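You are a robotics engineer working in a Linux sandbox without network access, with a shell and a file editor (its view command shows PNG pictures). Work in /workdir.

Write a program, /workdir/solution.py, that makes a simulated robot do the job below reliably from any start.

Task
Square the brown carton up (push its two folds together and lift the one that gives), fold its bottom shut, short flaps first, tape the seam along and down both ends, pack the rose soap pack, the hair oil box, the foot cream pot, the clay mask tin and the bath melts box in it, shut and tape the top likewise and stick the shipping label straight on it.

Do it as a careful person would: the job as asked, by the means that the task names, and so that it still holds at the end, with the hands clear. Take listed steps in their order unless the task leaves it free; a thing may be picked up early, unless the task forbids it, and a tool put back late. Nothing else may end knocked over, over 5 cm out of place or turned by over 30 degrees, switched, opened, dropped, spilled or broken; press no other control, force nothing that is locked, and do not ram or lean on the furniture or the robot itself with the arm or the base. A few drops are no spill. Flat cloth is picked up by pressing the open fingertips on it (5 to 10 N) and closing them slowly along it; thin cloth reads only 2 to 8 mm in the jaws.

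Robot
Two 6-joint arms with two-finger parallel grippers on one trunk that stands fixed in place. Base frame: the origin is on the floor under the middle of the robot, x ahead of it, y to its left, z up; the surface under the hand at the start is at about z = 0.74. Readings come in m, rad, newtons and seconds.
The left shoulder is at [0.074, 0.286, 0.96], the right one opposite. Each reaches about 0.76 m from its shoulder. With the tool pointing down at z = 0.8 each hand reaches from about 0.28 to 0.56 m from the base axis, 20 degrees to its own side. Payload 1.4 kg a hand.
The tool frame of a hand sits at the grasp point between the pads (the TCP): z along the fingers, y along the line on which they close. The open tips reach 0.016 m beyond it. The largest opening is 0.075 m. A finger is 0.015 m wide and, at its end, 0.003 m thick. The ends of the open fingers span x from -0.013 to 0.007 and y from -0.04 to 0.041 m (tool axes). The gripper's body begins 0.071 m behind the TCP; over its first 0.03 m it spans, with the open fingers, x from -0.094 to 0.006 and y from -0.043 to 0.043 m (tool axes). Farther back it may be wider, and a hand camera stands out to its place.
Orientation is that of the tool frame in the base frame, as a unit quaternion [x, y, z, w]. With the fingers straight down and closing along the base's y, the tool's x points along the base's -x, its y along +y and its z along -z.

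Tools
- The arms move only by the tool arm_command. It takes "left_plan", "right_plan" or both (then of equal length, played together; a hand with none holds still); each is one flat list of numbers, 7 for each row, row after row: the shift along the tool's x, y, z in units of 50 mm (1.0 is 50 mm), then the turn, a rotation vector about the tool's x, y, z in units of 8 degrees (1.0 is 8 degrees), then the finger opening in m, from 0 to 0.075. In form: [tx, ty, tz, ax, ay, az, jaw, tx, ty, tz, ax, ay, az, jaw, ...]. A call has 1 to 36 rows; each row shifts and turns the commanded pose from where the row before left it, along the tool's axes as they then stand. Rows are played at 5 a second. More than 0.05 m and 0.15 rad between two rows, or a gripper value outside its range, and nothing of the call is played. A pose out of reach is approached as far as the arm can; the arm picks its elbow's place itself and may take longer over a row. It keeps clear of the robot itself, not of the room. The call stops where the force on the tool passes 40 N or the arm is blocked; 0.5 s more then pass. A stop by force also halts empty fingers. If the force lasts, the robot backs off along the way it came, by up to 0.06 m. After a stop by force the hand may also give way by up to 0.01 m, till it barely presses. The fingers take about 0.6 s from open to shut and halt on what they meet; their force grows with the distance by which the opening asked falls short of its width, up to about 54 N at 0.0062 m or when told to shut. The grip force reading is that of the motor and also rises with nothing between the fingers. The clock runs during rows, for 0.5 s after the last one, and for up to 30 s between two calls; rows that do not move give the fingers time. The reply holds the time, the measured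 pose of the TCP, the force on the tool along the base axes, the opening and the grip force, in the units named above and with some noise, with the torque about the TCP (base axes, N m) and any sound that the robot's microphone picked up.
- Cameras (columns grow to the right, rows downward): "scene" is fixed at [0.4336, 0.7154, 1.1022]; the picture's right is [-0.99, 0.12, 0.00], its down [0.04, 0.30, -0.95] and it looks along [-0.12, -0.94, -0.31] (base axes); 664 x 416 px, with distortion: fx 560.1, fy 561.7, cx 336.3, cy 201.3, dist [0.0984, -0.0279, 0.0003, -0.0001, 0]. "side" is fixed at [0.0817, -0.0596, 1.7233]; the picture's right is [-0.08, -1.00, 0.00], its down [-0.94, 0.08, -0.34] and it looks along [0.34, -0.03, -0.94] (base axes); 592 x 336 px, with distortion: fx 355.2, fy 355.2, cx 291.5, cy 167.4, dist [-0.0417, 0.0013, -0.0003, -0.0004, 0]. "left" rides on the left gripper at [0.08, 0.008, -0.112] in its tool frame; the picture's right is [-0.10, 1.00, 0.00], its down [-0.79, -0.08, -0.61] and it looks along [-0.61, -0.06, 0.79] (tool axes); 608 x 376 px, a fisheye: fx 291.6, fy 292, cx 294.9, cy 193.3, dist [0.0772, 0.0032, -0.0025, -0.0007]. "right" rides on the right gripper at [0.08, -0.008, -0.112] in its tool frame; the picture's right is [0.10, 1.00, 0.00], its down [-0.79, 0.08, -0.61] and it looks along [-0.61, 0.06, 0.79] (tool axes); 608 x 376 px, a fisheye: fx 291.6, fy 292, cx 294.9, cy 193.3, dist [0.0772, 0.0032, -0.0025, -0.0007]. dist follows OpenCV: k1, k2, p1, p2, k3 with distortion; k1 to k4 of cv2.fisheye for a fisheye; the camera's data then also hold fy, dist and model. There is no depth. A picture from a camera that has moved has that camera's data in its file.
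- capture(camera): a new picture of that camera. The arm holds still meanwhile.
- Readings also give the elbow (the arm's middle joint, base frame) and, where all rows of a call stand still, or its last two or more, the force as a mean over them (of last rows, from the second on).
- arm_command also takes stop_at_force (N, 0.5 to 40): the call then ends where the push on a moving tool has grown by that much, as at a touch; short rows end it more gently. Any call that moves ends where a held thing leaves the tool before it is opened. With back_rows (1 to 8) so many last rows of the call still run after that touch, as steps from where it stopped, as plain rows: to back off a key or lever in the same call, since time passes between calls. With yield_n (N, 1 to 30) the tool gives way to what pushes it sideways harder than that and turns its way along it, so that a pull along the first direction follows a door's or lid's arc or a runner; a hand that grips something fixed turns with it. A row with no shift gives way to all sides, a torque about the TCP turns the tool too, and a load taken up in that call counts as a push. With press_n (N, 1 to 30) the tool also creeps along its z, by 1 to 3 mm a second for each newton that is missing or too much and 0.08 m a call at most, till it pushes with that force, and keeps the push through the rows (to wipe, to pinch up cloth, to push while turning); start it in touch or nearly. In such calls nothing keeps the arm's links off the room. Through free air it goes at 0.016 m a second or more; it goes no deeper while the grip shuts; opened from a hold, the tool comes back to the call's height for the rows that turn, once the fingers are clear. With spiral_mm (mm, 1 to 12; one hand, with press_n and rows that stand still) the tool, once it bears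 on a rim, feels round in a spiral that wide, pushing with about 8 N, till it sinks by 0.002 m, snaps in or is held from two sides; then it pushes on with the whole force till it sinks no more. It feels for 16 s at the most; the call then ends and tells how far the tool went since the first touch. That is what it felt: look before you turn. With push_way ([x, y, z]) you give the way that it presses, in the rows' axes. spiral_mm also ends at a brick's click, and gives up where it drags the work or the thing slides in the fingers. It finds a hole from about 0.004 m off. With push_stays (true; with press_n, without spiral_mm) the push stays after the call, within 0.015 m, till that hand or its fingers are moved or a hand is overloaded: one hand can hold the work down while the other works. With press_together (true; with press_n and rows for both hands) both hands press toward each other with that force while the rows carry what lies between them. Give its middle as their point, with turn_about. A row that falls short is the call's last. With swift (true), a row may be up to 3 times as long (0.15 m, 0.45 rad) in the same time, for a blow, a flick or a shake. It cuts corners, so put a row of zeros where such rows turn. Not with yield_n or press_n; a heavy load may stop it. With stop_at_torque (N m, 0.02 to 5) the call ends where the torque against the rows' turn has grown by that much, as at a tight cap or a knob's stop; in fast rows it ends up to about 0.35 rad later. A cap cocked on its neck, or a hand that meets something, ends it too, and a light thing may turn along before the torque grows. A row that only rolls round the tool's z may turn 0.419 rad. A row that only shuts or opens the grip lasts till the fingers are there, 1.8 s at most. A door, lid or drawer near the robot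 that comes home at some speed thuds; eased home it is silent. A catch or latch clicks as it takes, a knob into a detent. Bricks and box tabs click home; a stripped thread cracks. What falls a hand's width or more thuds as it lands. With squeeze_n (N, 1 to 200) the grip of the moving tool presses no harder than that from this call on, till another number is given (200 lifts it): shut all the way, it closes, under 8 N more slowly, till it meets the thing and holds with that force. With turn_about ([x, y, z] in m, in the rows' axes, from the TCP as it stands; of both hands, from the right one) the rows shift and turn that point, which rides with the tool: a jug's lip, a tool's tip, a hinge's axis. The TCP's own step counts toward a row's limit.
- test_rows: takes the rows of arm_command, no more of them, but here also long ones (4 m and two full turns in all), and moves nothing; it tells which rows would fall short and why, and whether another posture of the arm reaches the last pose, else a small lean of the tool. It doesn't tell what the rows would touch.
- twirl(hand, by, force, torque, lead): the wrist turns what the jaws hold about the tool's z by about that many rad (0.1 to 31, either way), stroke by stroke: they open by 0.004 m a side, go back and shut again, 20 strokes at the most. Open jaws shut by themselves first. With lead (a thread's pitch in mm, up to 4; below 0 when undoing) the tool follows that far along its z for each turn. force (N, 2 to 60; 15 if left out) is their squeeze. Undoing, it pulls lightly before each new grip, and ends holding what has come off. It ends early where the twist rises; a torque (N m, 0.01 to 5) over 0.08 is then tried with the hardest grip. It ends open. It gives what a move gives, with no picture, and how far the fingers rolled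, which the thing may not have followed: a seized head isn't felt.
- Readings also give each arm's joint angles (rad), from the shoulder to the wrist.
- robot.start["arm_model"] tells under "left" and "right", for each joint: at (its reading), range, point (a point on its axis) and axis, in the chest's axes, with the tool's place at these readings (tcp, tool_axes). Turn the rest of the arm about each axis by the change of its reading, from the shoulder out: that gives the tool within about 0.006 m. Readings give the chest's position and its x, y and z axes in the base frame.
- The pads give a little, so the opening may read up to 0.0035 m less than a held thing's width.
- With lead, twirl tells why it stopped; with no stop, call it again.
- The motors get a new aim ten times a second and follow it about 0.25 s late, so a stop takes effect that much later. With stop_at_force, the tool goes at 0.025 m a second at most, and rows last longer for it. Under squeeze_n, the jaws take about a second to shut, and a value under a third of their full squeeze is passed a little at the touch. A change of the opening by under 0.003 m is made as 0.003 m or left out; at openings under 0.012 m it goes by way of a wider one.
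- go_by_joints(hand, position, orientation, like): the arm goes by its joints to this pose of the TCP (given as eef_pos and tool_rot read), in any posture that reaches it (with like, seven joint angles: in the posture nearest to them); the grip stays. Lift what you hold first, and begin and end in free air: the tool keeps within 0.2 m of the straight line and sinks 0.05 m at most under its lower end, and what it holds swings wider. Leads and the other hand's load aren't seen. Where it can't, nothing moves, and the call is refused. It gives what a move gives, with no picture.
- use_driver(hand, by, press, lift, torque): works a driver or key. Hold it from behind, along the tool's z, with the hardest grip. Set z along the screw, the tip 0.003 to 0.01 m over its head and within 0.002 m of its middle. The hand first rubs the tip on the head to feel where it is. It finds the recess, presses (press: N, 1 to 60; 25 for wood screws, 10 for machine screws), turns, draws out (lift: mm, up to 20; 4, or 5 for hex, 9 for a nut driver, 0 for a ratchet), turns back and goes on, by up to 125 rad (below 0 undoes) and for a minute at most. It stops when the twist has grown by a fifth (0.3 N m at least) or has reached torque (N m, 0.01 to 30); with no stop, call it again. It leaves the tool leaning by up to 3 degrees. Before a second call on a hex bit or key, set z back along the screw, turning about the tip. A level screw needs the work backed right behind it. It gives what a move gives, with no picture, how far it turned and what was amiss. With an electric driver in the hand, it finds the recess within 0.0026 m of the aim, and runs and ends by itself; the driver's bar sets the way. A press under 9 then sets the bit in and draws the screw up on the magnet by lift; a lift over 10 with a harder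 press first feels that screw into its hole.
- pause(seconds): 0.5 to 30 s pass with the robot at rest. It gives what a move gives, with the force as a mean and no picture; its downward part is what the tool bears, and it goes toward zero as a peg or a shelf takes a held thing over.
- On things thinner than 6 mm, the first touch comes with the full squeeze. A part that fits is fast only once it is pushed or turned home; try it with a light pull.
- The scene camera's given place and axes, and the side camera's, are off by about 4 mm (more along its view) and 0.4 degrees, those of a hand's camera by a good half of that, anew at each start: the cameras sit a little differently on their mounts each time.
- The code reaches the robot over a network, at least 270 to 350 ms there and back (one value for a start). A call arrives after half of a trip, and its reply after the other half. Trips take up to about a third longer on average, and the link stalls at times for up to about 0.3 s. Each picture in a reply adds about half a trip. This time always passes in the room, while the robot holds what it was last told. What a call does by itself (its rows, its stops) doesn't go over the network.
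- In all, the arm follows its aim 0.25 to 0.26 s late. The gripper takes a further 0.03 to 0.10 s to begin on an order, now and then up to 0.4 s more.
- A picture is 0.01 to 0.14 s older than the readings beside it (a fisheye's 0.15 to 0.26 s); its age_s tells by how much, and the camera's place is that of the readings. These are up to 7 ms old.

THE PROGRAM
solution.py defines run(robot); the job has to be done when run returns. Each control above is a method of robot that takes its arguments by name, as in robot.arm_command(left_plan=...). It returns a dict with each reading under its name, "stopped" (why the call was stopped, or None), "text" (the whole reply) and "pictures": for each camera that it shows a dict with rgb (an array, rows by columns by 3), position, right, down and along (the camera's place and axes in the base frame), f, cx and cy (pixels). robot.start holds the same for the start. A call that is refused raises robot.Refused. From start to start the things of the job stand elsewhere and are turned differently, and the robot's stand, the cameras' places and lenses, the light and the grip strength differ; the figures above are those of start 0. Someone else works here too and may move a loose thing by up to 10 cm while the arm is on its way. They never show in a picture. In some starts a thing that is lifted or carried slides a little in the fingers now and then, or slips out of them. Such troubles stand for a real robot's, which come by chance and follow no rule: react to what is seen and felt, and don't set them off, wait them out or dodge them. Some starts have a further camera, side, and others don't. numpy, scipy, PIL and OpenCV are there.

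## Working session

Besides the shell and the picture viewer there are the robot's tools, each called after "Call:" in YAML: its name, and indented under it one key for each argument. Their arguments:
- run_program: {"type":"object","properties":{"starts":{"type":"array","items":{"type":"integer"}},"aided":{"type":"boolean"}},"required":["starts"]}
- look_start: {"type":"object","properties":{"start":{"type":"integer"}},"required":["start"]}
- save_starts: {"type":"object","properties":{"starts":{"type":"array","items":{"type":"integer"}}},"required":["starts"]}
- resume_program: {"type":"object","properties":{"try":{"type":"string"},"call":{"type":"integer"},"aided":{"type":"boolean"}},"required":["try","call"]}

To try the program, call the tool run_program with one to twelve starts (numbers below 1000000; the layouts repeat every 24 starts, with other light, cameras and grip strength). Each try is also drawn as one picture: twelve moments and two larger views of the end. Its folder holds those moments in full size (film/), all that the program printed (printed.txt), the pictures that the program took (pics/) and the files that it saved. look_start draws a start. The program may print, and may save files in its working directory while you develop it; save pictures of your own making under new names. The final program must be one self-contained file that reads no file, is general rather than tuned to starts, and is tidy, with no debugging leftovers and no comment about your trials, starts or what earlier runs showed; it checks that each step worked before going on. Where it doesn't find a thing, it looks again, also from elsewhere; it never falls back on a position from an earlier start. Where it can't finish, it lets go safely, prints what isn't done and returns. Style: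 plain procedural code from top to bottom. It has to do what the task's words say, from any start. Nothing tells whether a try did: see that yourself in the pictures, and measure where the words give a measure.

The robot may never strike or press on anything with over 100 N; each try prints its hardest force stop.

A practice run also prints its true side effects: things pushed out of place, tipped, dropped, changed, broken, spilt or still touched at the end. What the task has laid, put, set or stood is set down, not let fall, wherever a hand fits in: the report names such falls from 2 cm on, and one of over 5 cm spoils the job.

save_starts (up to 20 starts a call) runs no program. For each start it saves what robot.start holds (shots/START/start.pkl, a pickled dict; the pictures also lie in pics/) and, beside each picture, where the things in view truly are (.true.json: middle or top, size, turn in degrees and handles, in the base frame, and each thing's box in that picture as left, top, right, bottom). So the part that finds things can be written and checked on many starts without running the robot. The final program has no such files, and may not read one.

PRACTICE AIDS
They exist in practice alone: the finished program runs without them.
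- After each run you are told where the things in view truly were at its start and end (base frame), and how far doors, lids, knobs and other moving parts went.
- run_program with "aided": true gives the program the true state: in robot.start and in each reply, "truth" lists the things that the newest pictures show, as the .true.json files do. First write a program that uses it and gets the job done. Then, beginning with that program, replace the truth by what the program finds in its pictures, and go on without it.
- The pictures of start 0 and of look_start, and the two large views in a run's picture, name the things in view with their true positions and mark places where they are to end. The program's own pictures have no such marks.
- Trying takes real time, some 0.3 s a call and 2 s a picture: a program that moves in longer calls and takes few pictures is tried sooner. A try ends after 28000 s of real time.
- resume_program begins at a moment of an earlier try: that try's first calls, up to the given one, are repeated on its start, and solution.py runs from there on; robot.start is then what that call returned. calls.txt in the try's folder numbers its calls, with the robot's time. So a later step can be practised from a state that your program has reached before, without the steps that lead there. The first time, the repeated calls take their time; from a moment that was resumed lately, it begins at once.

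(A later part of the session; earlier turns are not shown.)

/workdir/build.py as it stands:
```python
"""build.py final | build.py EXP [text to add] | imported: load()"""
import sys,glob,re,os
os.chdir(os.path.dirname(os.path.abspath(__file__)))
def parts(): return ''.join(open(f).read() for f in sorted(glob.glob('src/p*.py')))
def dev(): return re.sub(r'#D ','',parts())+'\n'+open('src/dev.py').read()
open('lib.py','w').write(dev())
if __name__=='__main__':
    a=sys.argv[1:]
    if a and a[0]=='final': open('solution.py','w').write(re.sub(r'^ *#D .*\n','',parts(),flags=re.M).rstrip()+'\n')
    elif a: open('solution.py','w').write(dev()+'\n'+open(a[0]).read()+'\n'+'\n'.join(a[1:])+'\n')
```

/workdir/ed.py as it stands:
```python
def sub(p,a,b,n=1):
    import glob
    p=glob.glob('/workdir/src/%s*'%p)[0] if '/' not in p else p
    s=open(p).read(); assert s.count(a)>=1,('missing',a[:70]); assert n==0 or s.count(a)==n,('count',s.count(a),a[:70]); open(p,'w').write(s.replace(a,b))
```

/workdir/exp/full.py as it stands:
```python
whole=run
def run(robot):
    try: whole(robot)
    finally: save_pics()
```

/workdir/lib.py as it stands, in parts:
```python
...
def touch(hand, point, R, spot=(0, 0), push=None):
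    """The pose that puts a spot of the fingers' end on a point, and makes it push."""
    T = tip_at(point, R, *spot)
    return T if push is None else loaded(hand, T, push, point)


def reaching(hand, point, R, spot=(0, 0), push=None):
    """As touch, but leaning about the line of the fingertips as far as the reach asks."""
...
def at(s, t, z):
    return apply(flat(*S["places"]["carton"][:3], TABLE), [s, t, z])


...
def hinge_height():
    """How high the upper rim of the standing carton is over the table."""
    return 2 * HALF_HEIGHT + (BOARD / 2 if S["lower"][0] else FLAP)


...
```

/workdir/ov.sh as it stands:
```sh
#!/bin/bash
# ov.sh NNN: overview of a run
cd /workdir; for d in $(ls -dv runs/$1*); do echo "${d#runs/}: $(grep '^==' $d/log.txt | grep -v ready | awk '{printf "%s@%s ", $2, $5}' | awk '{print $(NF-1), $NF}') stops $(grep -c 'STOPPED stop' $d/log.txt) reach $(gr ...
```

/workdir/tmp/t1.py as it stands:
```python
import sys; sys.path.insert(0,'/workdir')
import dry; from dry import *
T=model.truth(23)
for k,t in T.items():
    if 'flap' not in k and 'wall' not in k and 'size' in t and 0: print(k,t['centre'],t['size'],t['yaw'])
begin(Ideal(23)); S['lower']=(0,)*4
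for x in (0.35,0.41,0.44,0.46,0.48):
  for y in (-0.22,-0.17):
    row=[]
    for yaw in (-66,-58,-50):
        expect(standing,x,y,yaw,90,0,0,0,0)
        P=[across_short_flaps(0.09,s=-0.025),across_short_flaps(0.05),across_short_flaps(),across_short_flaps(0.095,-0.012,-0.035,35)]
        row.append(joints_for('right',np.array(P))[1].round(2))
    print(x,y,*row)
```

```bash
cd /workdir && python3 - <<'EOF'
from ed import sub
sub('p9c', 'return touch("right", at(s, t, hinge_height() - 0.002 + rise), R, (-0.008, 0))', 'return reaching("right", at(s, t, hinge_height() - 0.002 + rise), R, (-0.008, 0))')
EOF
python3 build.py; OMP_NUM_THREADS=1 python3 tmp/t1.py | tail -4;  OMP_NUM_THREADS=1 python3 dry.py 23 7; python3 build.py exp/full.py
```

```text
0.46 -0.22 [0.14 0.38 0.56 0.44] [0.11 0.22 0.39 0.23] [0.1  0.1  0.24 0.1 ]
0.46 -0.17 [0.27 0.5  0.68 0.62] [0.11 0.34 0.51 0.41] [0.1  0.17 0.35 0.19]
0.48 -0.22 [0.1  0.35 0.52 0.43] [0.1  0.18 0.35 0.21] [0.11 0.11 0.18 0.12]
0.48 -0.17 [0.23 0.47 0.64 0.6 ] [0.11 0.29 0.46 0.39] [0.1  0.12 0.29 0.16]
23 t=1074  | crack_open l:mask-7; lean_over l:mask-5; stand_up lspare0; fold_far_flap rspare10; fold_spread_flaps arms19; lay_label arms23
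7 t=1002  | crack_open r:gun-18 l:cream-4; lean_over r:gun-8 l:cream0; crease_short_flaps arms14; take_good rspare8; fold_spread_flaps arms8; lay_label arms24
```

Call:
run_program:
  starts: [0,3,6,9,13,16,20,21]
  aided: true

```text
start 0: the program ran to its end; ended at 859 s after 435 calls; force stops 1, the hardest at 44 N; side effects: none; picture: runs/089_start0/film.png
truly, at the start (base frame, m): brown carton middle [0.355, -0.184, 0.742], turned -65.0 degrees; rose soap pack middle [0.277, 0.166, 0.754], turned -105.0 degrees; brown carton inside top [0.316, -0.201, 0.818], turned -65.0 degrees; hair oil box middle [0.352, 0.128, 0.757], turned -99.0 degrees; foot cream pot middle [0.267, -0.01, 0.759], turned 115.0 degrees; clay mask tin middle [0.46, -0.009, 0.754], turned 36.0 degrees; bath melts box middle [0.569, -0.179, 0.758], turned -163.0 degrees; shipping label middle [0.459, 0.178, 0.815], turned -87.0 degrees; brown carton left wall middle [0.342, -0.156, 0.748], turned to 2.0 degrees (shut 90.0, open 0.0); brown carton left bottom flap middle [0.267, -0.191, 0.748], turned to 0.0 degrees (shut 90.0, open 0.0); brown carton front bottom flap middle [0.276, -0.22, 0.742], turned to 0.0 degrees (shut 90.0, open 0.0); brown carton left top flap middle [0.417, -0.122, 0.748], turned to 0.0 degrees (shut 90.0, open 0.0); brown carton back wall middle [0.418, -0.32, 0.751], turned to 178.0 degrees (shut 90.0, open 0.0); brown carton front top flap middle [0.433, -0.147, 0.742], turned to 0.0 degrees (shut 90.0, open 0.0); brown carton back bottom flap middle [0.339, -0.356, 0.751], turned to 0.0 degrees (shut 90.0, open 0.0); brown carton back top flap middle [0.496, -0.283, 0.751], turned to 0.0 degrees (shut 90.0, open 0.0)
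truly, at the end (base frame, m): brown carton middle [0.463, -0.363, 0.864], turned -52.0 degrees; rose soap pack middle [0.277, 0.166, 0.754], turned -105.0 degrees; brown carton inside top [0.523, -0.316, 0.906], turned -52.0 degrees; hair oil box middle [0.352, 0.128, 0.757], turned -99.0 degrees; foot cream pot middle [0.266, -0.009, 0.759], turned 115.0 degrees; clay mask tin middle [0.469, -0.006, 0.754], turned 34.0 degrees; bath melts box middle [0.569, -0.179, 0.758], turned -163.0 degrees; shipping label middle [0.459, 0.178, 0.815], turned -87.0 degrees; purple face cloth middle [0.302, 0.384, 0.768], its own corners [[0.325, 0.497, 0.743], [0.361, 0.38, 0.745], [0.268, 0.27, 0.743], [0.366, 0.402, 0.786]], 21% lying open; brown carton front bottom flap middle [0.493, -0.34, 0.912], turned to 90.1 degrees (shut 90.0, open 0.0); brown carton left bottom flap middle [0.481, -0.264, 0.908], turned to 89.8 degrees (shut 90.0, open 0.0); teal tape gun middle [0.403, -0.508, 0.769], turned 23.0 degrees; brown carton left wall middle [0.459, -0.234, 0.864], turned to 88.0 degrees (shut 90.0, open 0.0); brown carton front top flap middle [0.462, -0.363, 0.778], turned to -0.6 degrees (shut 90.0, open 0.0); brown carton right bottom flap middle [0.568, -0.371, 0.908], turned to 89.8 degrees (shut 90.0, open 0.0); brown carton back bottom flap middle [0.557, -0.296, 0.912], turned to 90.1 degrees (shut 90.0, open 0.0)
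truly, parts that move: brown carton left wall turns from 90 (shut) to 0 (open) degrees: 2 at the start, 2 to 90.3 on the way, 88 at the end; brown carton left bottom flap turns from 90 (shut) to 0 (open) degrees: 0 at the start, -4 to 126.8 on the way, 89.8 at the end; brown carton front bottom flap turns from 90 (shut) to 0 (open) degrees: 0 at the start, -1.4 to 90.3 on the way, 90.1 at the end; brown carton left top flap turns from 90 (shut) to 0 (open) degrees: 0 at the start, 0 to 1.9 on the way, 1.3 at the end; brown carton back wall turns from 90 (shut) to 0 (open) degrees: 178 at the start, 48.3 to 178 on the way, 92 at the end; brown carton front top flap turns from 90 (shut) to 0 (open) degrees: 0 at the start, -3.2 to 1.6 on the way, -0.6 at the end; brown carton back bottom flap turns from 90 (shut) to 0 (open) degrees: 0 at the start, -32.9 to 90.3 on the way, 90.1 at the end; brown carton back top flap turns from 90 (shut) to 0 (open) degrees: 0 at the start, -0.8 to 1.7 on the way, 1.1 at the end
Trouble: a place is out of reach of the left arm.
Not done: open its top, pack the rose soap pack, pack the hair oil box, pack the foot cream pot, pack the clay mask tin, pack the bath melts box, fold the short top flaps, fold the long top flaps, tape the top, stick the label on, put the tape gun back, draw the hands back.

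start 3: the program ran to its end; ended at 493 s after 229 calls; force stops 3, the hardest at 47 N; side effects: none; picture: runs/089_start3/film.png
truly, at the start (base frame, m): brown carton middle [0.375, -0.105, 0.742], turned -90.0 degrees; rose soap pack middle [0.257, 0.204, 0.754], turned 66.0 degrees; brown carton inside top [0.333, -0.105, 0.818], turned -90.0 degrees; hair oil box middle [0.394, 0.24, 0.757], turned -119.0 degrees; foot cream pot middle [0.347, 0.14, 0.759], turned 87.0 degrees; clay mask tin middle [0.451, 0.057, 0.754], turned 37.0 degrees; bath melts box middle [0.544, 0.042, 0.758], turned -46.0 degrees; shipping label middle [0.522, 0.182, 0.815], turned -78.0 degrees; purple face cloth middle [0.302, 0.435, 0.768], its own corners [[0.325, 0.547, 0.743], [0.36, 0.43, 0.745], [0.268, 0.32, 0.743], [0.366, 0.452, 0.786]], 21% lying open; brown carton left bottom flap middle [0.293, -0.075, 0.748], turned to 0.0 degrees (shut 90.0, open 0.0); brown carton front bottom flap middle [0.289, -0.105, 0.742], turned to 0.0 degrees (shut 90.0, open 0.0); brown carton left wall middle [0.375, -0.075, 0.748], turned to 2.0 degrees (shut 90.0, open 0.0); brown carton back bottom flap middle [0.289, -0.255, 0.751], turned to 0.0 degrees (shut 90.0, open 0.0); brown carton left top flap middle [0.457, -0.075, 0.748], turned to 0.0 degrees (shut 90.0, open 0.0); brown carton back wall middle [0.375, -0.255, 0.751], turned to 178.0 degrees (shut 90.0, open 0.0); brown carton front top flap middle [0.461, -0.105, 0.742], turned to 0.0 degrees (shut 90.0, open 0.0)
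truly, at the end (base frame, m): brown carton middle [0.324, -0.299, 0.864], turned 5.0 degrees; rose soap pack middle [0.257, 0.204, 0.754], turned 66.0 degrees; brown carton inside top [0.317, -0.222, 0.906], turned 5.0 degrees; hair oil box middle [0.394, 0.24, 0.757], turned -119.0 degrees; foot cream pot middle [0.347, 0.14, 0.759], turned 87.0 degrees; clay mask tin middle [0.452, 0.06, 0.754], turned 39.0 degrees; bath melts box middle [0.544, 0.042, 0.758], turned -46.0 degrees; shipping label middle [0.522, 0.182, 0.815], turned -78.0 degrees; brown carton front bottom flap middle [0.324, -0.298, 0.95], turned to 1.1 degrees (shut 90.0, open 0.0); brown carton left bottom flap middle [0.23, -0.233, 0.946], turned to -0.3 degrees (shut 90.0, open 0.0); brown carton left wall middle [0.23, -0.233, 0.864], turned to 74.7 degrees (shut 90.0, open 0.0); purple face cloth middle [0.302, 0.435, 0.768], its own corners [[0.325, 0.547, 0.743], [0.36, 0.43, 0.745], [0.268, 0.32, 0.743], [0.366, 0.452, 0.786]], 21% lying open; brown carton front top flap middle [0.324, -0.299, 0.778], turned to 0.0 degrees (shut 90.0, open 0.0); brown carton right bottom flap middle [0.441, -0.213, 0.946], turned to 3.4 degrees (shut 90.0, open 0.0); brown carton back bottom flap middle [0.349, -0.143, 0.95], turned to -6.9 degrees (shut 90.0, open 0.0); brown carton left top flap middle [0.23, -0.232, 0.782], turned to -1.0 degrees (shut 90.0, open 0.0)
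truly, parts that move: brown carton left bottom flap turns from 90 (shut) to 0 (open) degrees: 0 at the start, -1.4 to 1.3 on the way, -0.3 at the end; brown carton front bottom flap turns from 90 (shut) to 0 (open) degrees: 0 at the start, -3.3 to 3.7 on the way, 1.1 at the end; brown carton left wall turns from 90 (shut) to 0 (open) degrees: 2 at the start, 2 to 134.2 on the way, 74.7 at the end; brown carton back bottom flap turns from 90 (shut) to 0 (open) degrees: 0 at the start, -17 to 0 on the way, -6.9 at the end; brown carton left top flap turns from 90 (shut) to 0 (open) degrees: 0 at the start, -1.1 to 0.2 on the way, -1 at the end; brown carton back wall turns from 90 (shut) to 0 (open) degrees: 178 at the start, 45.8 to 178 on the way, 105.3 at the end; brown carton front top flap turns from 90 (shut) to 0 (open) degrees: 0 at the start, -0.6 to 0.3 on the way, 0 at the end; brown carton back top flap turns from 90 (shut) to 0 (open) degrees: 0 at the start, 0 to 1 on the way, 0.7 at the end
Trouble: a place is out of reach of the left arm.
Trouble: a place is out of reach of the left arm.
Trouble: no free way for the right arm.
Not done: fold the long bottom flaps, tape the bottom, turn the carton over, open its top, pack the rose soap pack, pack the hair oil box, pack the foot cream pot, pack the clay mask tin, pack the bath melts box, fold the short top flaps, fold the long top flaps, tape the top, stick the label on, put the tape gun back, draw the hands back.

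start 6: the program ran to its end; ended at 494 s after 222 calls; force stops 0; side effects: order carton left bottom is still touched; picture: runs/089_start6/film.png
truly, at the start (base frame, m): brown carton middle [0.525, -0.155, 0.742], turned -90.0 degrees; rose soap pack middle [0.443, 0.167, 0.754], turned 77.0 degrees; brown carton inside top [0.483, -0.155, 0.818], turned -90.0 degrees; hair oil box middle [0.535, 0.183, 0.757], turned 78.0 degrees; foot cream pot middle [0.4, -0.02, 0.759], turned -7.0 degrees; clay mask tin middle [0.543, 0.063, 0.754], turned 20.0 degrees; bath melts box middle [0.421, 0.079, 0.758], turned 4.0 degrees; shipping label middle [0.64, 0.115, 0.815], turned -90.0 degrees; purple face cloth middle [0.452, 0.385, 0.768], its own corners [[0.475, 0.497, 0.743], [0.511, 0.38, 0.745], [0.418, 0.271, 0.743], [0.516, 0.402, 0.786]], 21% lying open; brown carton left bottom flap middle [0.443, -0.125, 0.748], turned to 0.0 degrees (shut 90.0, open 0.0); brown carton front bottom flap middle [0.439, -0.155, 0.742], turned to 0.0 degrees (shut 90.0, open 0.0); brown carton back bottom flap middle [0.439, -0.305, 0.751], turned to 0.0 degrees (shut 90.0, open 0.0); brown carton left wall middle [0.525, -0.125, 0.748], turned to 2.0 degrees (shut 90.0, open 0.0); brown carton right bottom flap middle [0.443, -0.335, 0.744], turned to -0.0 degrees (shut 90.0, open 0.0); brown carton back wall middle [0.525, -0.305, 0.751], turned to 178.0 degrees (shut 90.0, open 0.0); brown carton left top flap middle [0.607, -0.125, 0.748], turned to 0.0 degrees (shut 90.0, open 0.0)
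truly, at the end (base frame, m): brown carton middle [0.285, -0.303, 0.846], turned 19.0 degrees; rose soap pack middle [0.443, 0.167, 0.754], turned 77.0 degrees; brown carton inside top [0.246, -0.229, 0.872], turned 19.0 degrees; hair oil box middle [0.535, 0.183, 0.757], turned 78.0 degrees; foot cream pot middle [0.397, -0.007, 0.759], turned -5.0 degrees; clay mask tin middle [0.543, 0.063, 0.754], turned 20.0 degrees; bath melts box middle [0.421, 0.079, 0.758], turned 4.0 degrees; shipping label middle [0.64, 0.115, 0.815], turned -90.0 degrees; brown carton front bottom flap middle [0.244, -0.303, 0.922], turned to -0.1 degrees (shut 90.0, open 0.0); brown carton left bottom flap middle [0.156, -0.255, 0.869], turned to 1.1 degrees (shut 90.0, open 0.0); brown carton right bottom flap middle [0.334, -0.196, 0.966], turned to 1.3 degrees (shut 90.0, open 0.0); brown carton left wall middle [0.194, -0.255, 0.796], turned to 73.9 degrees (shut 90.0, open 0.0); brown carton right wall middle [0.374, -0.196, 0.894], turned to 73.9 degrees (shut 90.0, open 0.0); brown carton back bottom flap middle [0.242, -0.147, 0.921], turned to -2.6 degrees (shut 90.0, open 0.0); brown carton front top flap middle [0.326, -0.302, 0.77], turned to 0.3 degrees (shut 90.0, open 0.0); brown carton back wall middle [0.284, -0.149, 0.845], turned to 106.1 degrees (shut 90.0, open 0.0)
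truly, parts that move: brown carton left bottom flap turns from 90 (shut) to 0 (open) degrees: 0 at the start, 0 to 2.2 on the way, 1.1 at the end; brown carton front bottom flap turns from 90 (shut) to 0 (open) degrees: 0 at the start, -0.1 to 0.1 on the way, -0.1 at the end; brown carton back bottom flap turns from 90 (shut) to 0 (open) degrees: 0 at the start, -16.1 to 0 on the way, -2.6 at the end; brown carton left wall turns from 90 (shut) to 0 (open) degrees: 2 at the start, 2 to 102 on the way, 73.9 at the end; brown carton right bottom flap turns from 90 (shut) to 0 (open) degrees: -0 at the start, -0 to 9.8 on the way, 1.3 at the end; brown carton back wall turns from 90 (shut) to 0 (open) degrees: 178 at the start, 46.6 to 178 on the way, 106.1 at the end; brown carton left top flap turns from 90 (shut) to 0 (open) degrees: 0 at the start, 0 to 0 on the way, -0 at the end; brown carton right wall turns from 90 (shut) to 0 (open) degrees: 2 at the start, 2 to 133.4 on the way, 73.9 at the end
Trouble: the carton is not seen.
Not done: fold the short bottom flaps, fold the long bottom flaps, tape the bottom, turn the carton over, open its top, pack the rose soap pack, pack the hair oil box, pack the foot cream pot, pack the clay mask tin, pack the bath melts box, fold the short top flaps, fold the long top flaps, tape the top, stick the label on, put the tape gun back, draw the hands back.

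start 9: the program ran to its end; ended at 497 s after 169 calls; force stops 0; side effects: none; picture: runs/089_start9/film.png
truly, at the start (base frame, m): rose soap pack middle [0.383, 0.198, 0.754], turned -70.0 degrees; brown carton inside top [0.433, -0.155, 0.818], turned -90.0 degrees; hair oil box middle [0.634, 0.006, 0.757], turned -27.0 degrees; foot cream pot middle [0.357, 0.051, 0.759], turned -60.0 degrees; clay mask tin middle [0.465, 0.035, 0.754], turned -105.0 degrees; bath melts box middle [0.539, 0.004, 0.758], turned -179.0 degrees; shipping label middle [0.59, 0.115, 0.815], turned -90.0 degrees; brown carton left bottom flap middle [0.393, -0.125, 0.748], turned to 0.0 degrees (shut 90.0, open 0.0); brown carton front bottom flap middle [0.389, -0.155, 0.742], turned to 0.0 degrees (shut 90.0, open 0.0); brown carton left wall middle [0.475, -0.125, 0.748], turned to 2.0 degrees (shut 90.0, open 0.0); brown carton back bottom flap middle [0.389, -0.305, 0.751], turned to 0.0 degrees (shut 90.0, open 0.0); brown carton right bottom flap middle [0.393, -0.335, 0.744], turned to -0.0 degrees (shut 90.0, open 0.0); brown carton back wall middle [0.475, -0.305, 0.751], turned to 178.0 degrees (shut 90.0, open 0.0); purple face cloth middle [0.402, 0.384, 0.768], its own corners [[0.425, 0.497, 0.743], [0.461, 0.38, 0.745], [0.368, 0.27, 0.743], [0.466, 0.402, 0.786]], 21% lying open; brown carton left top flap middle [0.557, -0.125, 0.748], turned to 0.0 degrees (shut 90.0, open 0.0); label feeder middle [0.616, 0.115, 0.777], turned -90.0 degrees
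truly, at the end (base frame, m): brown carton middle [0.475, -0.155, 0.742], turned -90.0 degrees; rose soap pack middle [0.383, 0.198, 0.754], turned -70.0 degrees; brown carton inside top [0.433, -0.155, 0.818], turned -90.0 degrees; hair oil box middle [0.634, 0.006, 0.757], turned -27.0 degrees; foot cream pot middle [0.357, 0.051, 0.759], turned -60.0 degrees; clay mask tin middle [0.465, 0.035, 0.754], turned -105.0 degrees; bath melts box middle [0.539, 0.004, 0.758], turned -179.0 degrees; shipping label middle [0.59, 0.115, 0.815], turned -90.0 degrees; purple face cloth middle [0.402, 0.384, 0.768], its own corners [[0.425, 0.497, 0.743], [0.461, 0.38, 0.745], [0.368, 0.27, 0.743], [0.466, 0.402, 0.786]], 21% lying open; brown carton right bottom flap middle [0.393, -0.335, 0.744], turned to -0.0 degrees (shut 90.0, open 0.0); brown carton back bottom flap middle [0.389, -0.305, 0.751], turned to 0.0 degrees (shut 90.0, open 0.0); brown carton right wall middle [0.475, -0.335, 0.744], turned to 2.0 degrees (shut 90.0, open 0.0); brown carton back wall middle [0.475, -0.305, 0.751], turned to 178.0 degrees (shut 90.0, open 0.0); teal tape gun middle [0.509, -0.526, 0.769], turned 10.0 degrees; brown carton front bottom flap middle [0.389, -0.155, 0.742], turned to 0.0 degrees (shut 90.0, open 0.0); brown carton right top flap middle [0.557, -0.335, 0.744], turned to -0.0 degrees (shut 90.0, open 0.0)
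truly, parts that move: brown carton left bottom flap turns from 90 (shut) to 0 (open) degrees: 0 at the start, 0 to 0 on the way, 0 at the end; brown carton front bottom flap turns from 90 (shut) to 0 (open) degrees: 0 at the start, 0 to 0 on the way, 0 at the end; brown carton left wall turns from 90 (shut) to 0 (open) degrees: 2 at the start, 2 to 2 on the way, 2 at the end; brown carton back bottom flap turns from 90 (shut) to 0 (open) degrees: 0 at the start, 0 to 0 on the way, 0 at the end; brown carton right bottom flap turns from 90 (shut) to 0 (open) degrees: -0 at the start, -0 to -0 on the way, -0 at the end; brown carton back wall turns from 90 (shut) to 0 (open) degrees: 178 at the start, 178 to 178 on the way, 178 at the end; brown carton left top flap turns from 90 (shut) to 0 (open) degrees: 0 at the start, 0 to 0 on the way, 0 at the end; brown carton right wall turns from 90 (shut) to 0 (open) degrees: 2 at the start, 2 to 2 on the way, 2 at the end
Trouble: the foot cream pot is not seen.
Trouble: the foot cream pot is not seen.
Trouble: the foot cream pot is not seen.
Not done: bring the goods within reach, square the carton up, fold the short bottom flaps, fold the long bottom flaps, tape the bottom, turn the carton over, open its top, pack the rose soap pack, pack the hair oil box, pack the foot cream pot, pack the clay mask tin, pack the bath melts box, fold the short top flaps, fold the long top flaps, tape the top, stick the label on, put the tape gun back, draw the hands back.

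start 13: the program ran to its end; ended at 586 s after 276 calls; force stops 1, the hardest at 46 N; side effects: none; picture: runs/089_start13/film.png
truly, at the start (base frame, m): brown carton middle [0.325, -0.255, 0.742], turned -90.0 degrees; rose soap pack middle [0.238, 0.093, 0.754], turned -129.0 degrees; brown carton inside top [0.283, -0.255, 0.818], turned -90.0 degrees; hair oil box middle [0.363, 0.101, 0.757], turned -93.0 degrees; foot cream pot middle [0.404, -0.108, 0.759], turned 154.0 degrees; clay mask tin middle [0.241, -0.004, 0.754], turned 39.0 degrees; bath melts box middle [0.582, -0.062, 0.758], turned -176.0 degrees; shipping label middle [0.44, 0.015, 0.815], turned -90.0 degrees; brown carton left wall middle [0.325, -0.225, 0.748], turned to 2.0 degrees (shut 90.0, open 0.0); purple face cloth middle [0.252, 0.284, 0.768], its own corners [[0.275, 0.397, 0.743], [0.311, 0.28, 0.745], [0.218, 0.17, 0.743], [0.316, 0.302, 0.786]], 21% lying open; brown carton left bottom flap middle [0.243, -0.225, 0.748], turned to 0.0 degrees (shut 90.0, open 0.0); brown carton front bottom flap middle [0.239, -0.255, 0.742], turned to 0.0 degrees (shut 90.0, open 0.0); brown carton left top flap middle [0.407, -0.225, 0.748], turned to 0.0 degrees (shut 90.0, open 0.0); brown carton front top flap middle [0.411, -0.255, 0.742], turned to 0.0 degrees (shut 90.0, open 0.0); brown carton back wall middle [0.325, -0.405, 0.751], turned to 178.0 degrees (shut 90.0, open 0.0); brown carton back bottom flap middle [0.239, -0.405, 0.751], turned to 0.0 degrees (shut 90.0, open 0.0)
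truly, at the end (base frame, m): brown carton middle [0.268, -0.246, 0.864], turned 7.0 degrees; rose soap pack middle [0.238, 0.093, 0.754], turned -129.0 degrees; brown carton inside top [0.258, -0.17, 0.906], turned 7.0 degrees; hair oil box middle [0.363, 0.101, 0.757], turned -93.0 degrees; foot cream pot middle [0.277, 0.172, 0.759], turned 157.0 degrees; clay mask tin middle [0.241, -0.004, 0.754], turned 39.0 degrees; bath melts box middle [0.434, 0.173, 0.766], turned -152.0 degrees; shipping label middle [0.44, 0.015, 0.815], turned -90.0 degrees; brown carton front bottom flap middle [0.268, -0.247, 0.95], turned to -1.4 degrees (shut 90.0, open 0.0); brown carton left bottom flap middle [0.178, -0.183, 0.946], turned to 1.1 degrees (shut 90.0, open 0.0); brown carton left wall middle [0.177, -0.183, 0.864], turned to 70.5 degrees (shut 90.0, open 0.0); purple face cloth middle [0.251, 0.284, 0.767], its own corners [[0.276, 0.396, 0.743], [0.311, 0.28, 0.745], [0.209, 0.18, 0.743], [0.315, 0.3, 0.786]], 22% lying open; brown carton front top flap middle [0.268, -0.245, 0.778], turned to 1.4 degrees (shut 90.0, open 0.0); brown carton right bottom flap middle [0.384, -0.157, 0.946], turned to 7.8 degrees (shut 90.0, open 0.0); brown carton right wall middle [0.389, -0.158, 0.864], turned to 70.5 degrees (shut 90.0, open 0.0); brown carton back bottom flap middle [0.298, -0.086, 0.949], turned to -14.3 degrees (shut 90.0, open 0.0)
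truly, parts that move: brown carton left wall turns from 90 (shut) to 0 (open) degrees: 2 at the start, 2 to 99.5 on the way, 70.5 at the end; brown carton left bottom flap turns from 90 (shut) to 0 (open) degrees: 0 at the start, 0 to 9.8 on the way, 1.1 at the end; brown carton front bottom flap turns from 90 (shut) to 0 (open) degrees: 0 at the start, -6.7 to 0 on the way, -1.4 at the end; brown carton left top flap turns from 90 (shut) to 0 (open) degrees: 0 at the start, -0.6 to 0 on the way, -0.6 at the end; brown carton front top flap turns from 90 (shut) to 0 (open) degrees: 0 at the start, 0 to 1.4 on the way, 1.4 at the end; brown carton back wall turns from 90 (shut) to 0 (open) degrees: 178 at the start, 46.8 to 178 on the way, 109.5 at the end; brown carton back bottom flap turns from 90 (shut) to 0 (open) degrees: 0 at the start, -33.4 to 0 on the way, -14.3 at the end; brown carton back top flap turns from 90 (shut) to 0 (open) degrees: 0 at the start, -2.3 to 0 on the way, -0.8 at the end
Trouble: the short flaps are not folded.
Trouble: a place is out of reach of the left arm.
Trouble: a place is out of reach of the left arm.
Not done: fold the short bottom flaps, fold the long bottom flaps, tape the bottom, turn the carton over, open its top, pack the rose soap pack, pack the hair oil box, pack the foot cream pot, pack the clay mask tin, pack the bath melts box, fold the short top flaps, fold the long top flaps, tape the top, stick the label on, put the tape gun back, draw the hands back.

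start 16: the program ran to its end; ended at 352 s after 140 calls; force stops 0; side effects: none; picture: runs/089_start16/film.png
truly, at the start (base frame, m): brown carton middle [0.448, -0.114, 0.742], turned -93.0 degrees; rose soap pack middle [0.329, 0.239, 0.754], turned -40.0 degrees; brown carton inside top [0.406, -0.111, 0.818], turned -93.0 degrees; hair oil box middle [0.441, 0.251, 0.757], turned 68.0 degrees; foot cream pot middle [0.356, 0.053, 0.759], turned 83.0 degrees; clay mask tin middle [0.486, 0.046, 0.754], turned -177.0 degrees; bath melts box middle [0.662, -0.028, 0.758], turned 131.0 degrees; shipping label middle [0.542, 0.166, 0.815], turned -85.0 degrees; purple face cloth middle [0.352, 0.435, 0.768], its own corners [[0.375, 0.547, 0.743], [0.41, 0.43, 0.745], [0.318, 0.32, 0.743], [0.416, 0.452, 0.786]], 21% lying open; brown carton front bottom flap middle [0.362, -0.109, 0.742], turned to 0.0 degrees (shut 90.0, open 0.0); brown carton left bottom flap middle [0.368, -0.079, 0.748], turned to 0.0 degrees (shut 90.0, open 0.0); brown carton back bottom flap middle [0.353, -0.258, 0.751], turned to 0.0 degrees (shut 90.0, open 0.0); brown carton right bottom flap middle [0.356, -0.289, 0.744], turned to -0.0 degrees (shut 90.0, open 0.0); brown carton left wall middle [0.45, -0.084, 0.748], turned to 2.0 degrees (shut 90.0, open 0.0); brown carton back wall middle [0.44, -0.263, 0.751], turned to 178.0 degrees (shut 90.0, open 0.0); brown carton right wall middle [0.438, -0.294, 0.744], turned to 2.0 degrees (shut 90.0, open 0.0)
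truly, at the end (base frame, m): brown carton middle [0.46, 0.005, 0.742], turned -96.0 degrees; rose soap pack middle [0.329, 0.239, 0.754], turned -40.0 degrees; brown carton inside top [0.418, 0.009, 0.818], turned -96.0 degrees; hair oil box middle [0.441, 0.251, 0.757], turned 68.0 degrees; foot cream pot middle [0.367, 0.146, 0.759], turned 79.0 degrees; clay mask tin middle [0.492, 0.136, 0.754], turned -175.0 degrees; bath melts box middle [0.662, -0.028, 0.758], turned 131.0 degrees; shipping label middle [0.542, 0.166, 0.815], turned -85.0 degrees; purple face cloth middle [0.352, 0.435, 0.768], its own corners [[0.375, 0.547, 0.743], [0.41, 0.43, 0.745], [0.318, 0.32, 0.743], [0.416, 0.452, 0.786]], 21% lying open; sponge middle [0.33, -0.75, 0.856]; brown carton right bottom flap middle [0.359, -0.156, 0.78], turned to -0.0 degrees (shut 90.0, open 0.0); teal tape gun middle [0.493, -0.489, 0.769], turned 7.0 degrees; brown carton back bottom flap middle [0.36, -0.115, 0.821], turned to 0.1 degrees (shut 90.0, open 0.0); brown carton right wall middle [0.441, -0.165, 0.78], turned to 30.0 degrees (shut 90.0, open 0.0); brown carton back wall middle [0.446, -0.124, 0.821], turned to 150.0 degrees (shut 90.0, open 0.0); soap dispenser pump middle [0.2, -0.84, 0.998], slid to -0.0 (shut 0.0, open 0.013)
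truly, parts that move: brown carton front bottom flap turns from 90 (shut) to 0 (open) degrees: 0 at the start, 0 to 0.8 on the way, 0.7 at the end; brown carton left bottom flap turns from 90 (shut) to 0 (open) degrees: 0 at the start, 0 to 0.6 on the way, 0.6 at the end; brown carton back bottom flap turns from 90 (shut) to 0 (open) degrees: 0 at the start, 0 to 0.1 on the way, 0.1 at the end; brown carton right bottom flap turns from 90 (shut) to 0 (open) degrees: -0 at the start, -0 to -0 on the way, -0 at the end; brown carton left wall turns from 90 (shut) to 0 (open) degrees: 2 at the start, 2 to 78.3 on the way, 30 at the end; brown carton back wall turns from 90 (shut) to 0 (open) degrees: 178 at the start, 101.7 to 178 on the way, 150 at the end; brown carton right wall turns from 90 (shut) to 0 (open) degrees: 2 at the start, 2 to 78.3 on the way, 30 at the end; brown carton right top flap turns from 90 (shut) to 0 (open) degrees: -0 at the start, -0 to -0 on the way, -0 at the end
Trouble: the carton is not seen.
Not done: square the carton up, fold the short bottom flaps, fold the long bottom flaps, tape the bottom, turn the carton over, open its top, pack the rose soap pack, pack the hair oil box, pack the foot cream pot, pack the clay mask tin, pack the bath melts box, fold the short top flaps, fold the long top flaps, tape the top, stick the label on, put the tape gun back, draw the hands back.

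start 20: the program ran to its end; ended at 256 s after 93 calls; force stops 0; side effects: none; picture: runs/089_start20/film.png
truly, at the start (base frame, m): brown carton middle [0.464, -0.145, 0.742], turned -70.0 degrees; rose soap pack middle [0.452, 0.07, 0.754], turned -65.0 degrees; brown carton inside top [0.424, -0.159, 0.818], turned -70.0 degrees; hair oil box middle [0.439, 0.172, 0.757], turned 12.0 degrees; foot cream pot middle [0.335, 0.149, 0.759], turned -119.0 degrees; clay mask tin middle [0.413, 0.253, 0.754], turned -99.0 degrees; bath melts box middle [0.601, 0.05, 0.758], turned 72.0 degrees; shipping label middle [0.571, 0.207, 0.815], turned -88.0 degrees; brown carton left bottom flap middle [0.376, -0.145, 0.748], turned to 0.0 degrees (shut 90.0, open 0.0); brown carton front bottom flap middle [0.383, -0.174, 0.742], turned to 0.0 degrees (shut 90.0, open 0.0); brown carton left wall middle [0.454, -0.116, 0.748], turned to 2.0 degrees (shut 90.0, open 0.0); label feeder middle [0.597, 0.208, 0.777], turned -88.0 degrees; purple face cloth middle [0.402, 0.435, 0.768], its own corners [[0.425, 0.547, 0.743], [0.46, 0.43, 0.745], [0.368, 0.321, 0.743], [0.466, 0.452, 0.786]], 21% lying open; brown carton back bottom flap middle [0.434, -0.315, 0.751], turned to 0.0 degrees (shut 90.0, open 0.0); brown carton left top flap middle [0.531, -0.088, 0.748], turned to 0.0 degrees (shut 90.0, open 0.0); brown carton front top flap middle [0.545, -0.115, 0.742], turned to 0.0 degrees (shut 90.0, open 0.0)
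truly, at the end (base frame, m): brown carton middle [0.469, -0.143, 0.742], turned -73.0 degrees; rose soap pack middle [0.452, 0.07, 0.754], turned -65.0 degrees; brown carton inside top [0.429, -0.155, 0.818], turned -73.0 degrees; hair oil box middle [0.439, 0.172, 0.757], turned 12.0 degrees; foot cream pot middle [0.335, 0.149, 0.759], turned -119.0 degrees; clay mask tin middle [0.413, 0.253, 0.754], turned -99.0 degrees; bath melts box middle [0.601, 0.05, 0.758], turned 72.0 degrees; shipping label middle [0.571, 0.207, 0.815], turned -88.0 degrees; purple face cloth middle [0.402, 0.435, 0.768], its own corners [[0.425, 0.547, 0.743], [0.46, 0.43, 0.745], [0.368, 0.321, 0.743], [0.466, 0.452, 0.786]], 21% lying open; brown carton back bottom flap middle [0.429, -0.311, 0.751], turned to 0.0 degrees (shut 90.0, open 0.0); brown carton right bottom flap middle [0.441, -0.339, 0.744], turned to 0.0 degrees (shut 90.0, open 0.0); teal tape gun middle [0.489, -0.478, 0.769], turned -1.0 degrees; sponge middle [0.38, -0.75, 0.856]; brown carton front bottom flap middle [0.386, -0.168, 0.742], turned to -0.0 degrees (shut 90.0, open 0.0); brown carton back wall middle [0.512, -0.287, 0.751], turned to 178.0 degrees (shut 90.0, open 0.0); brown carton right wall middle [0.52, -0.316, 0.744], turned to 2.0 degrees (shut 90.0, open 0.0)
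truly, parts that move: brown carton left bottom flap turns from 90 (shut) to 0 (open) degrees: 0 at the start, 0 to 0 on the way, 0 at the end; brown carton front bottom flap turns from 90 (shut) to 0 (open) degrees: 0 at the start, 0 to 0 on the way, -0 at the end; brown carton left wall turns from 90 (shut) to 0 (open) degrees: 2 at the start, 2 to 2 on the way, 2 at the end; brown carton back bottom flap turns from 90 (shut) to 0 (open) degrees: 0 at the start, 0 to 0 on the way, 0 at the end; brown carton left top flap turns from 90 (shut) to 0 (open) degrees: 0 at the start, 0 to 0 on the way, 0 at the end; brown carton front top flap turns from 90 (shut) to 0 (open) degrees: 0 at the start, 0 to 0 on the way, 0 at the end; brown carton back wall turns from 90 (shut) to 0 (open) degrees: 178 at the start, 178 to 178 on the way, 178 at the end; brown carton right bottom flap turns from 90 (shut) to 0 (open) degrees: -0 at the start, -0 to -0 on the way, 0 at the end
Trouble: a place is out of reach of the right arm.
Trouble: a place is out of reach of the right arm.
Trouble: a place is out of reach of the right arm.
Not done: square the carton up, fold the short bottom flaps, fold the long bottom flaps, tape the bottom, turn the carton over, open its top, pack the rose soap pack, pack the hair oil box, pack the foot cream pot, pack the clay mask tin, pack the bath melts box, fold the short top flaps, fold the long top flaps, tape the top, stick the label on, put the tape gun back, draw the hands back.

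start 21: the program ran to its end; ended at 400 s after 135 calls; force stops 0; side effects: none; picture: runs/089_start21/film.png
truly, at the start (base frame, m): brown carton middle [0.425, -0.055, 0.742], turned -90.0 degrees; rose soap pack middle [0.282, 0.244, 0.754], turned -91.0 degrees; brown carton inside top [0.383, -0.055, 0.818], turned -90.0 degrees; hair oil box middle [0.371, 0.323, 0.757], turned -178.0 degrees; foot cream pot middle [0.379, 0.224, 0.759], turned 116.0 degrees; clay mask tin middle [0.375, 0.123, 0.754], turned 92.0 degrees; bath melts box middle [0.611, 0.04, 0.758], turned -162.0 degrees; shipping label middle [0.54, 0.215, 0.815], turned -90.0 degrees; brown carton left bottom flap middle [0.343, -0.025, 0.748], turned to 0.0 degrees (shut 90.0, open 0.0); brown carton front bottom flap middle [0.339, -0.055, 0.742], turned to 0.0 degrees (shut 90.0, open 0.0); purple face cloth middle [0.352, 0.485, 0.768], its own corners [[0.375, 0.597, 0.743], [0.41, 0.48, 0.745], [0.318, 0.37, 0.743], [0.416, 0.502, 0.786]], 21% lying open; brown carton back bottom flap middle [0.339, -0.205, 0.751], turned to 0.0 degrees (shut 90.0, open 0.0); brown carton left wall middle [0.425, -0.025, 0.748], turned to 2.0 degrees (shut 90.0, open 0.0); brown carton right bottom flap middle [0.343, -0.235, 0.744], turned to -0.0 degrees (shut 90.0, open 0.0); brown carton back wall middle [0.425, -0.205, 0.751], turned to 178.0 degrees (shut 90.0, open 0.0); brown carton left top flap middle [0.507, -0.025, 0.748], turned to 0.0 degrees (shut 90.0, open 0.0)
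truly, at the end (base frame, m): brown carton middle [0.425, -0.055, 0.742], turned -90.0 degrees; rose soap pack middle [0.282, 0.244, 0.754], turned -91.0 degrees; brown carton inside top [0.383, -0.055, 0.818], turned -90.0 degrees; hair oil box middle [0.371, 0.323, 0.757], turned -178.0 degrees; foot cream pot middle [0.379, 0.224, 0.759], turned 116.0 degrees; clay mask tin middle [0.375, 0.123, 0.754], turned 92.0 degrees; bath melts box middle [0.611, 0.04, 0.758], turned -162.0 degrees; shipping label middle [0.54, 0.215, 0.815], turned -90.0 degrees; purple face cloth middle [0.352, 0.485, 0.768], its own corners [[0.375, 0.597, 0.743], [0.41, 0.48, 0.745], [0.318, 0.37, 0.743], [0.416, 0.502, 0.786]], 21% lying open; sponge middle [0.33, -0.7, 0.856]; teal tape gun middle [0.459, -0.426, 0.769], turned 10.0 degrees; brown carton right bottom flap middle [0.343, -0.235, 0.744], turned to -0.0 degrees (shut 90.0, open 0.0); brown carton back bottom flap middle [0.339, -0.205, 0.751], turned to 0.0 degrees (shut 90.0, open 0.0); soap dispenser pump middle [0.2, -0.79, 0.998], slid to -0.0 (shut 0.0, open 0.013); brown carton back wall middle [0.425, -0.205, 0.751], turned to 178.0 degrees (shut 90.0, open 0.0); soap dispenser middle [0.19, -0.79, 0.908], turned -180.0 degrees
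truly, parts that move: brown carton left bottom flap turns from 90 (shut) to 0 (open) degrees: 0 at the start, 0 to 0 on the way, 0 at the end; brown carton front bottom flap turns from 90 (shut) to 0 (open) degrees: 0 at the start, 0 to 0 on the way, 0 at the end; brown carton back bottom flap turns from 90 (shut) to 0 (open) degrees: 0 at the start, 0 to 0 on the way, 0 at the end; brown carton left wall turns from 90 (shut) to 0 (open) degrees: 2 at the start, 2 to 2 on the way, 2 at the end; brown carton right bottom flap turns from 90 (shut) to 0 (open) degrees: -0 at the start, -0 to -0 on the way, -0 at the end; brown carton back wall turns from 90 (shut) to 0 (open) degrees: 178 at the start, 178 to 178 on the way, 178 at the end; brown carton left top flap turns from 90 (shut) to 0 (open) degrees: 0 at the start, 0 to 0 on the way, 0 at the end; soap dispenser pump slides from 0 (shut) to 13 (open) mm: -0 at the start, -0 to -0 on the way, -0 at the end
Trouble: the foot cream pot is not seen.
Trouble: the foot cream pot is not seen.
Trouble: the foot cream pot is not seen.
Not done: bring the goods within reach, square the carton up, fold the short bottom flaps, fold the long bottom flaps, tape the bottom, turn the carton over, open its top, pack the rose soap pack, pack the hair oil box, pack the foot cream pot, pack the clay mask tin, pack the bath melts box, fold the short top flaps, fold the long top flaps, tape the top, stick the label on, put the tape gun back, draw the hands back.
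```

```bash
cd /workdir; ./ov.sh 089
```

```text
089_start0: 5@371 6@394 stops 3 reach 37
    after 6: TROUBLE [416] a place is out of reach of the left arm
089_start3: 2@114 3@174 stops 3 reach 8
    after 3: TROUBLE [186] a place is out of reach of the left arm
    after 3: TROUBLE [207] a place is out of reach of the left arm
    after 3: TROUBLE [225] no free way for the right arm
089_start6: crack2@87 2@114 stops 1 reach 16
    after 2: TROUBLE [203] the carton is not seen
089_start9: 0@75  0@75 stops 0 reach 10
    after 0: TROUBLE [98] the foot cream pot is not seen
    after 0: TROUBLE [123] the foot cream pot is not seen
    after 0: TROUBLE [167] the foot cream pot is not seen
089_start13: crack2@170 2@196 stops 2 reach 14
    after 2: TROUBLE [262] the short flaps are not folded
    after 2: TROUBLE [268] a place is out of reach of the left arm
    after 2: TROUBLE [273] a place is out of reach of the left arm
089_start16: 1@57 crack2@84 stops 0 reach 0
    after crack2: TROUBLE [123] the carton is not seen
089_start20: 0@57 1@57 stops 0 reach 3
    after 1: TROUBLE [84] a place is out of reach of the right arm
    after 1: TROUBLE [88] a place is out of reach of the right arm
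    after 1: TROUBLE [91] a place is out of reach of the right arm
089_start21: 0@69  0@69 stops 0 reach 0
    after 0: TROUBLE [89] the foot cream pot is not seen
    after 0: TROUBLE [111] the foot cream pot is not seen
    after 0: TROUBLE [133] the foot cream pot is not seen
```

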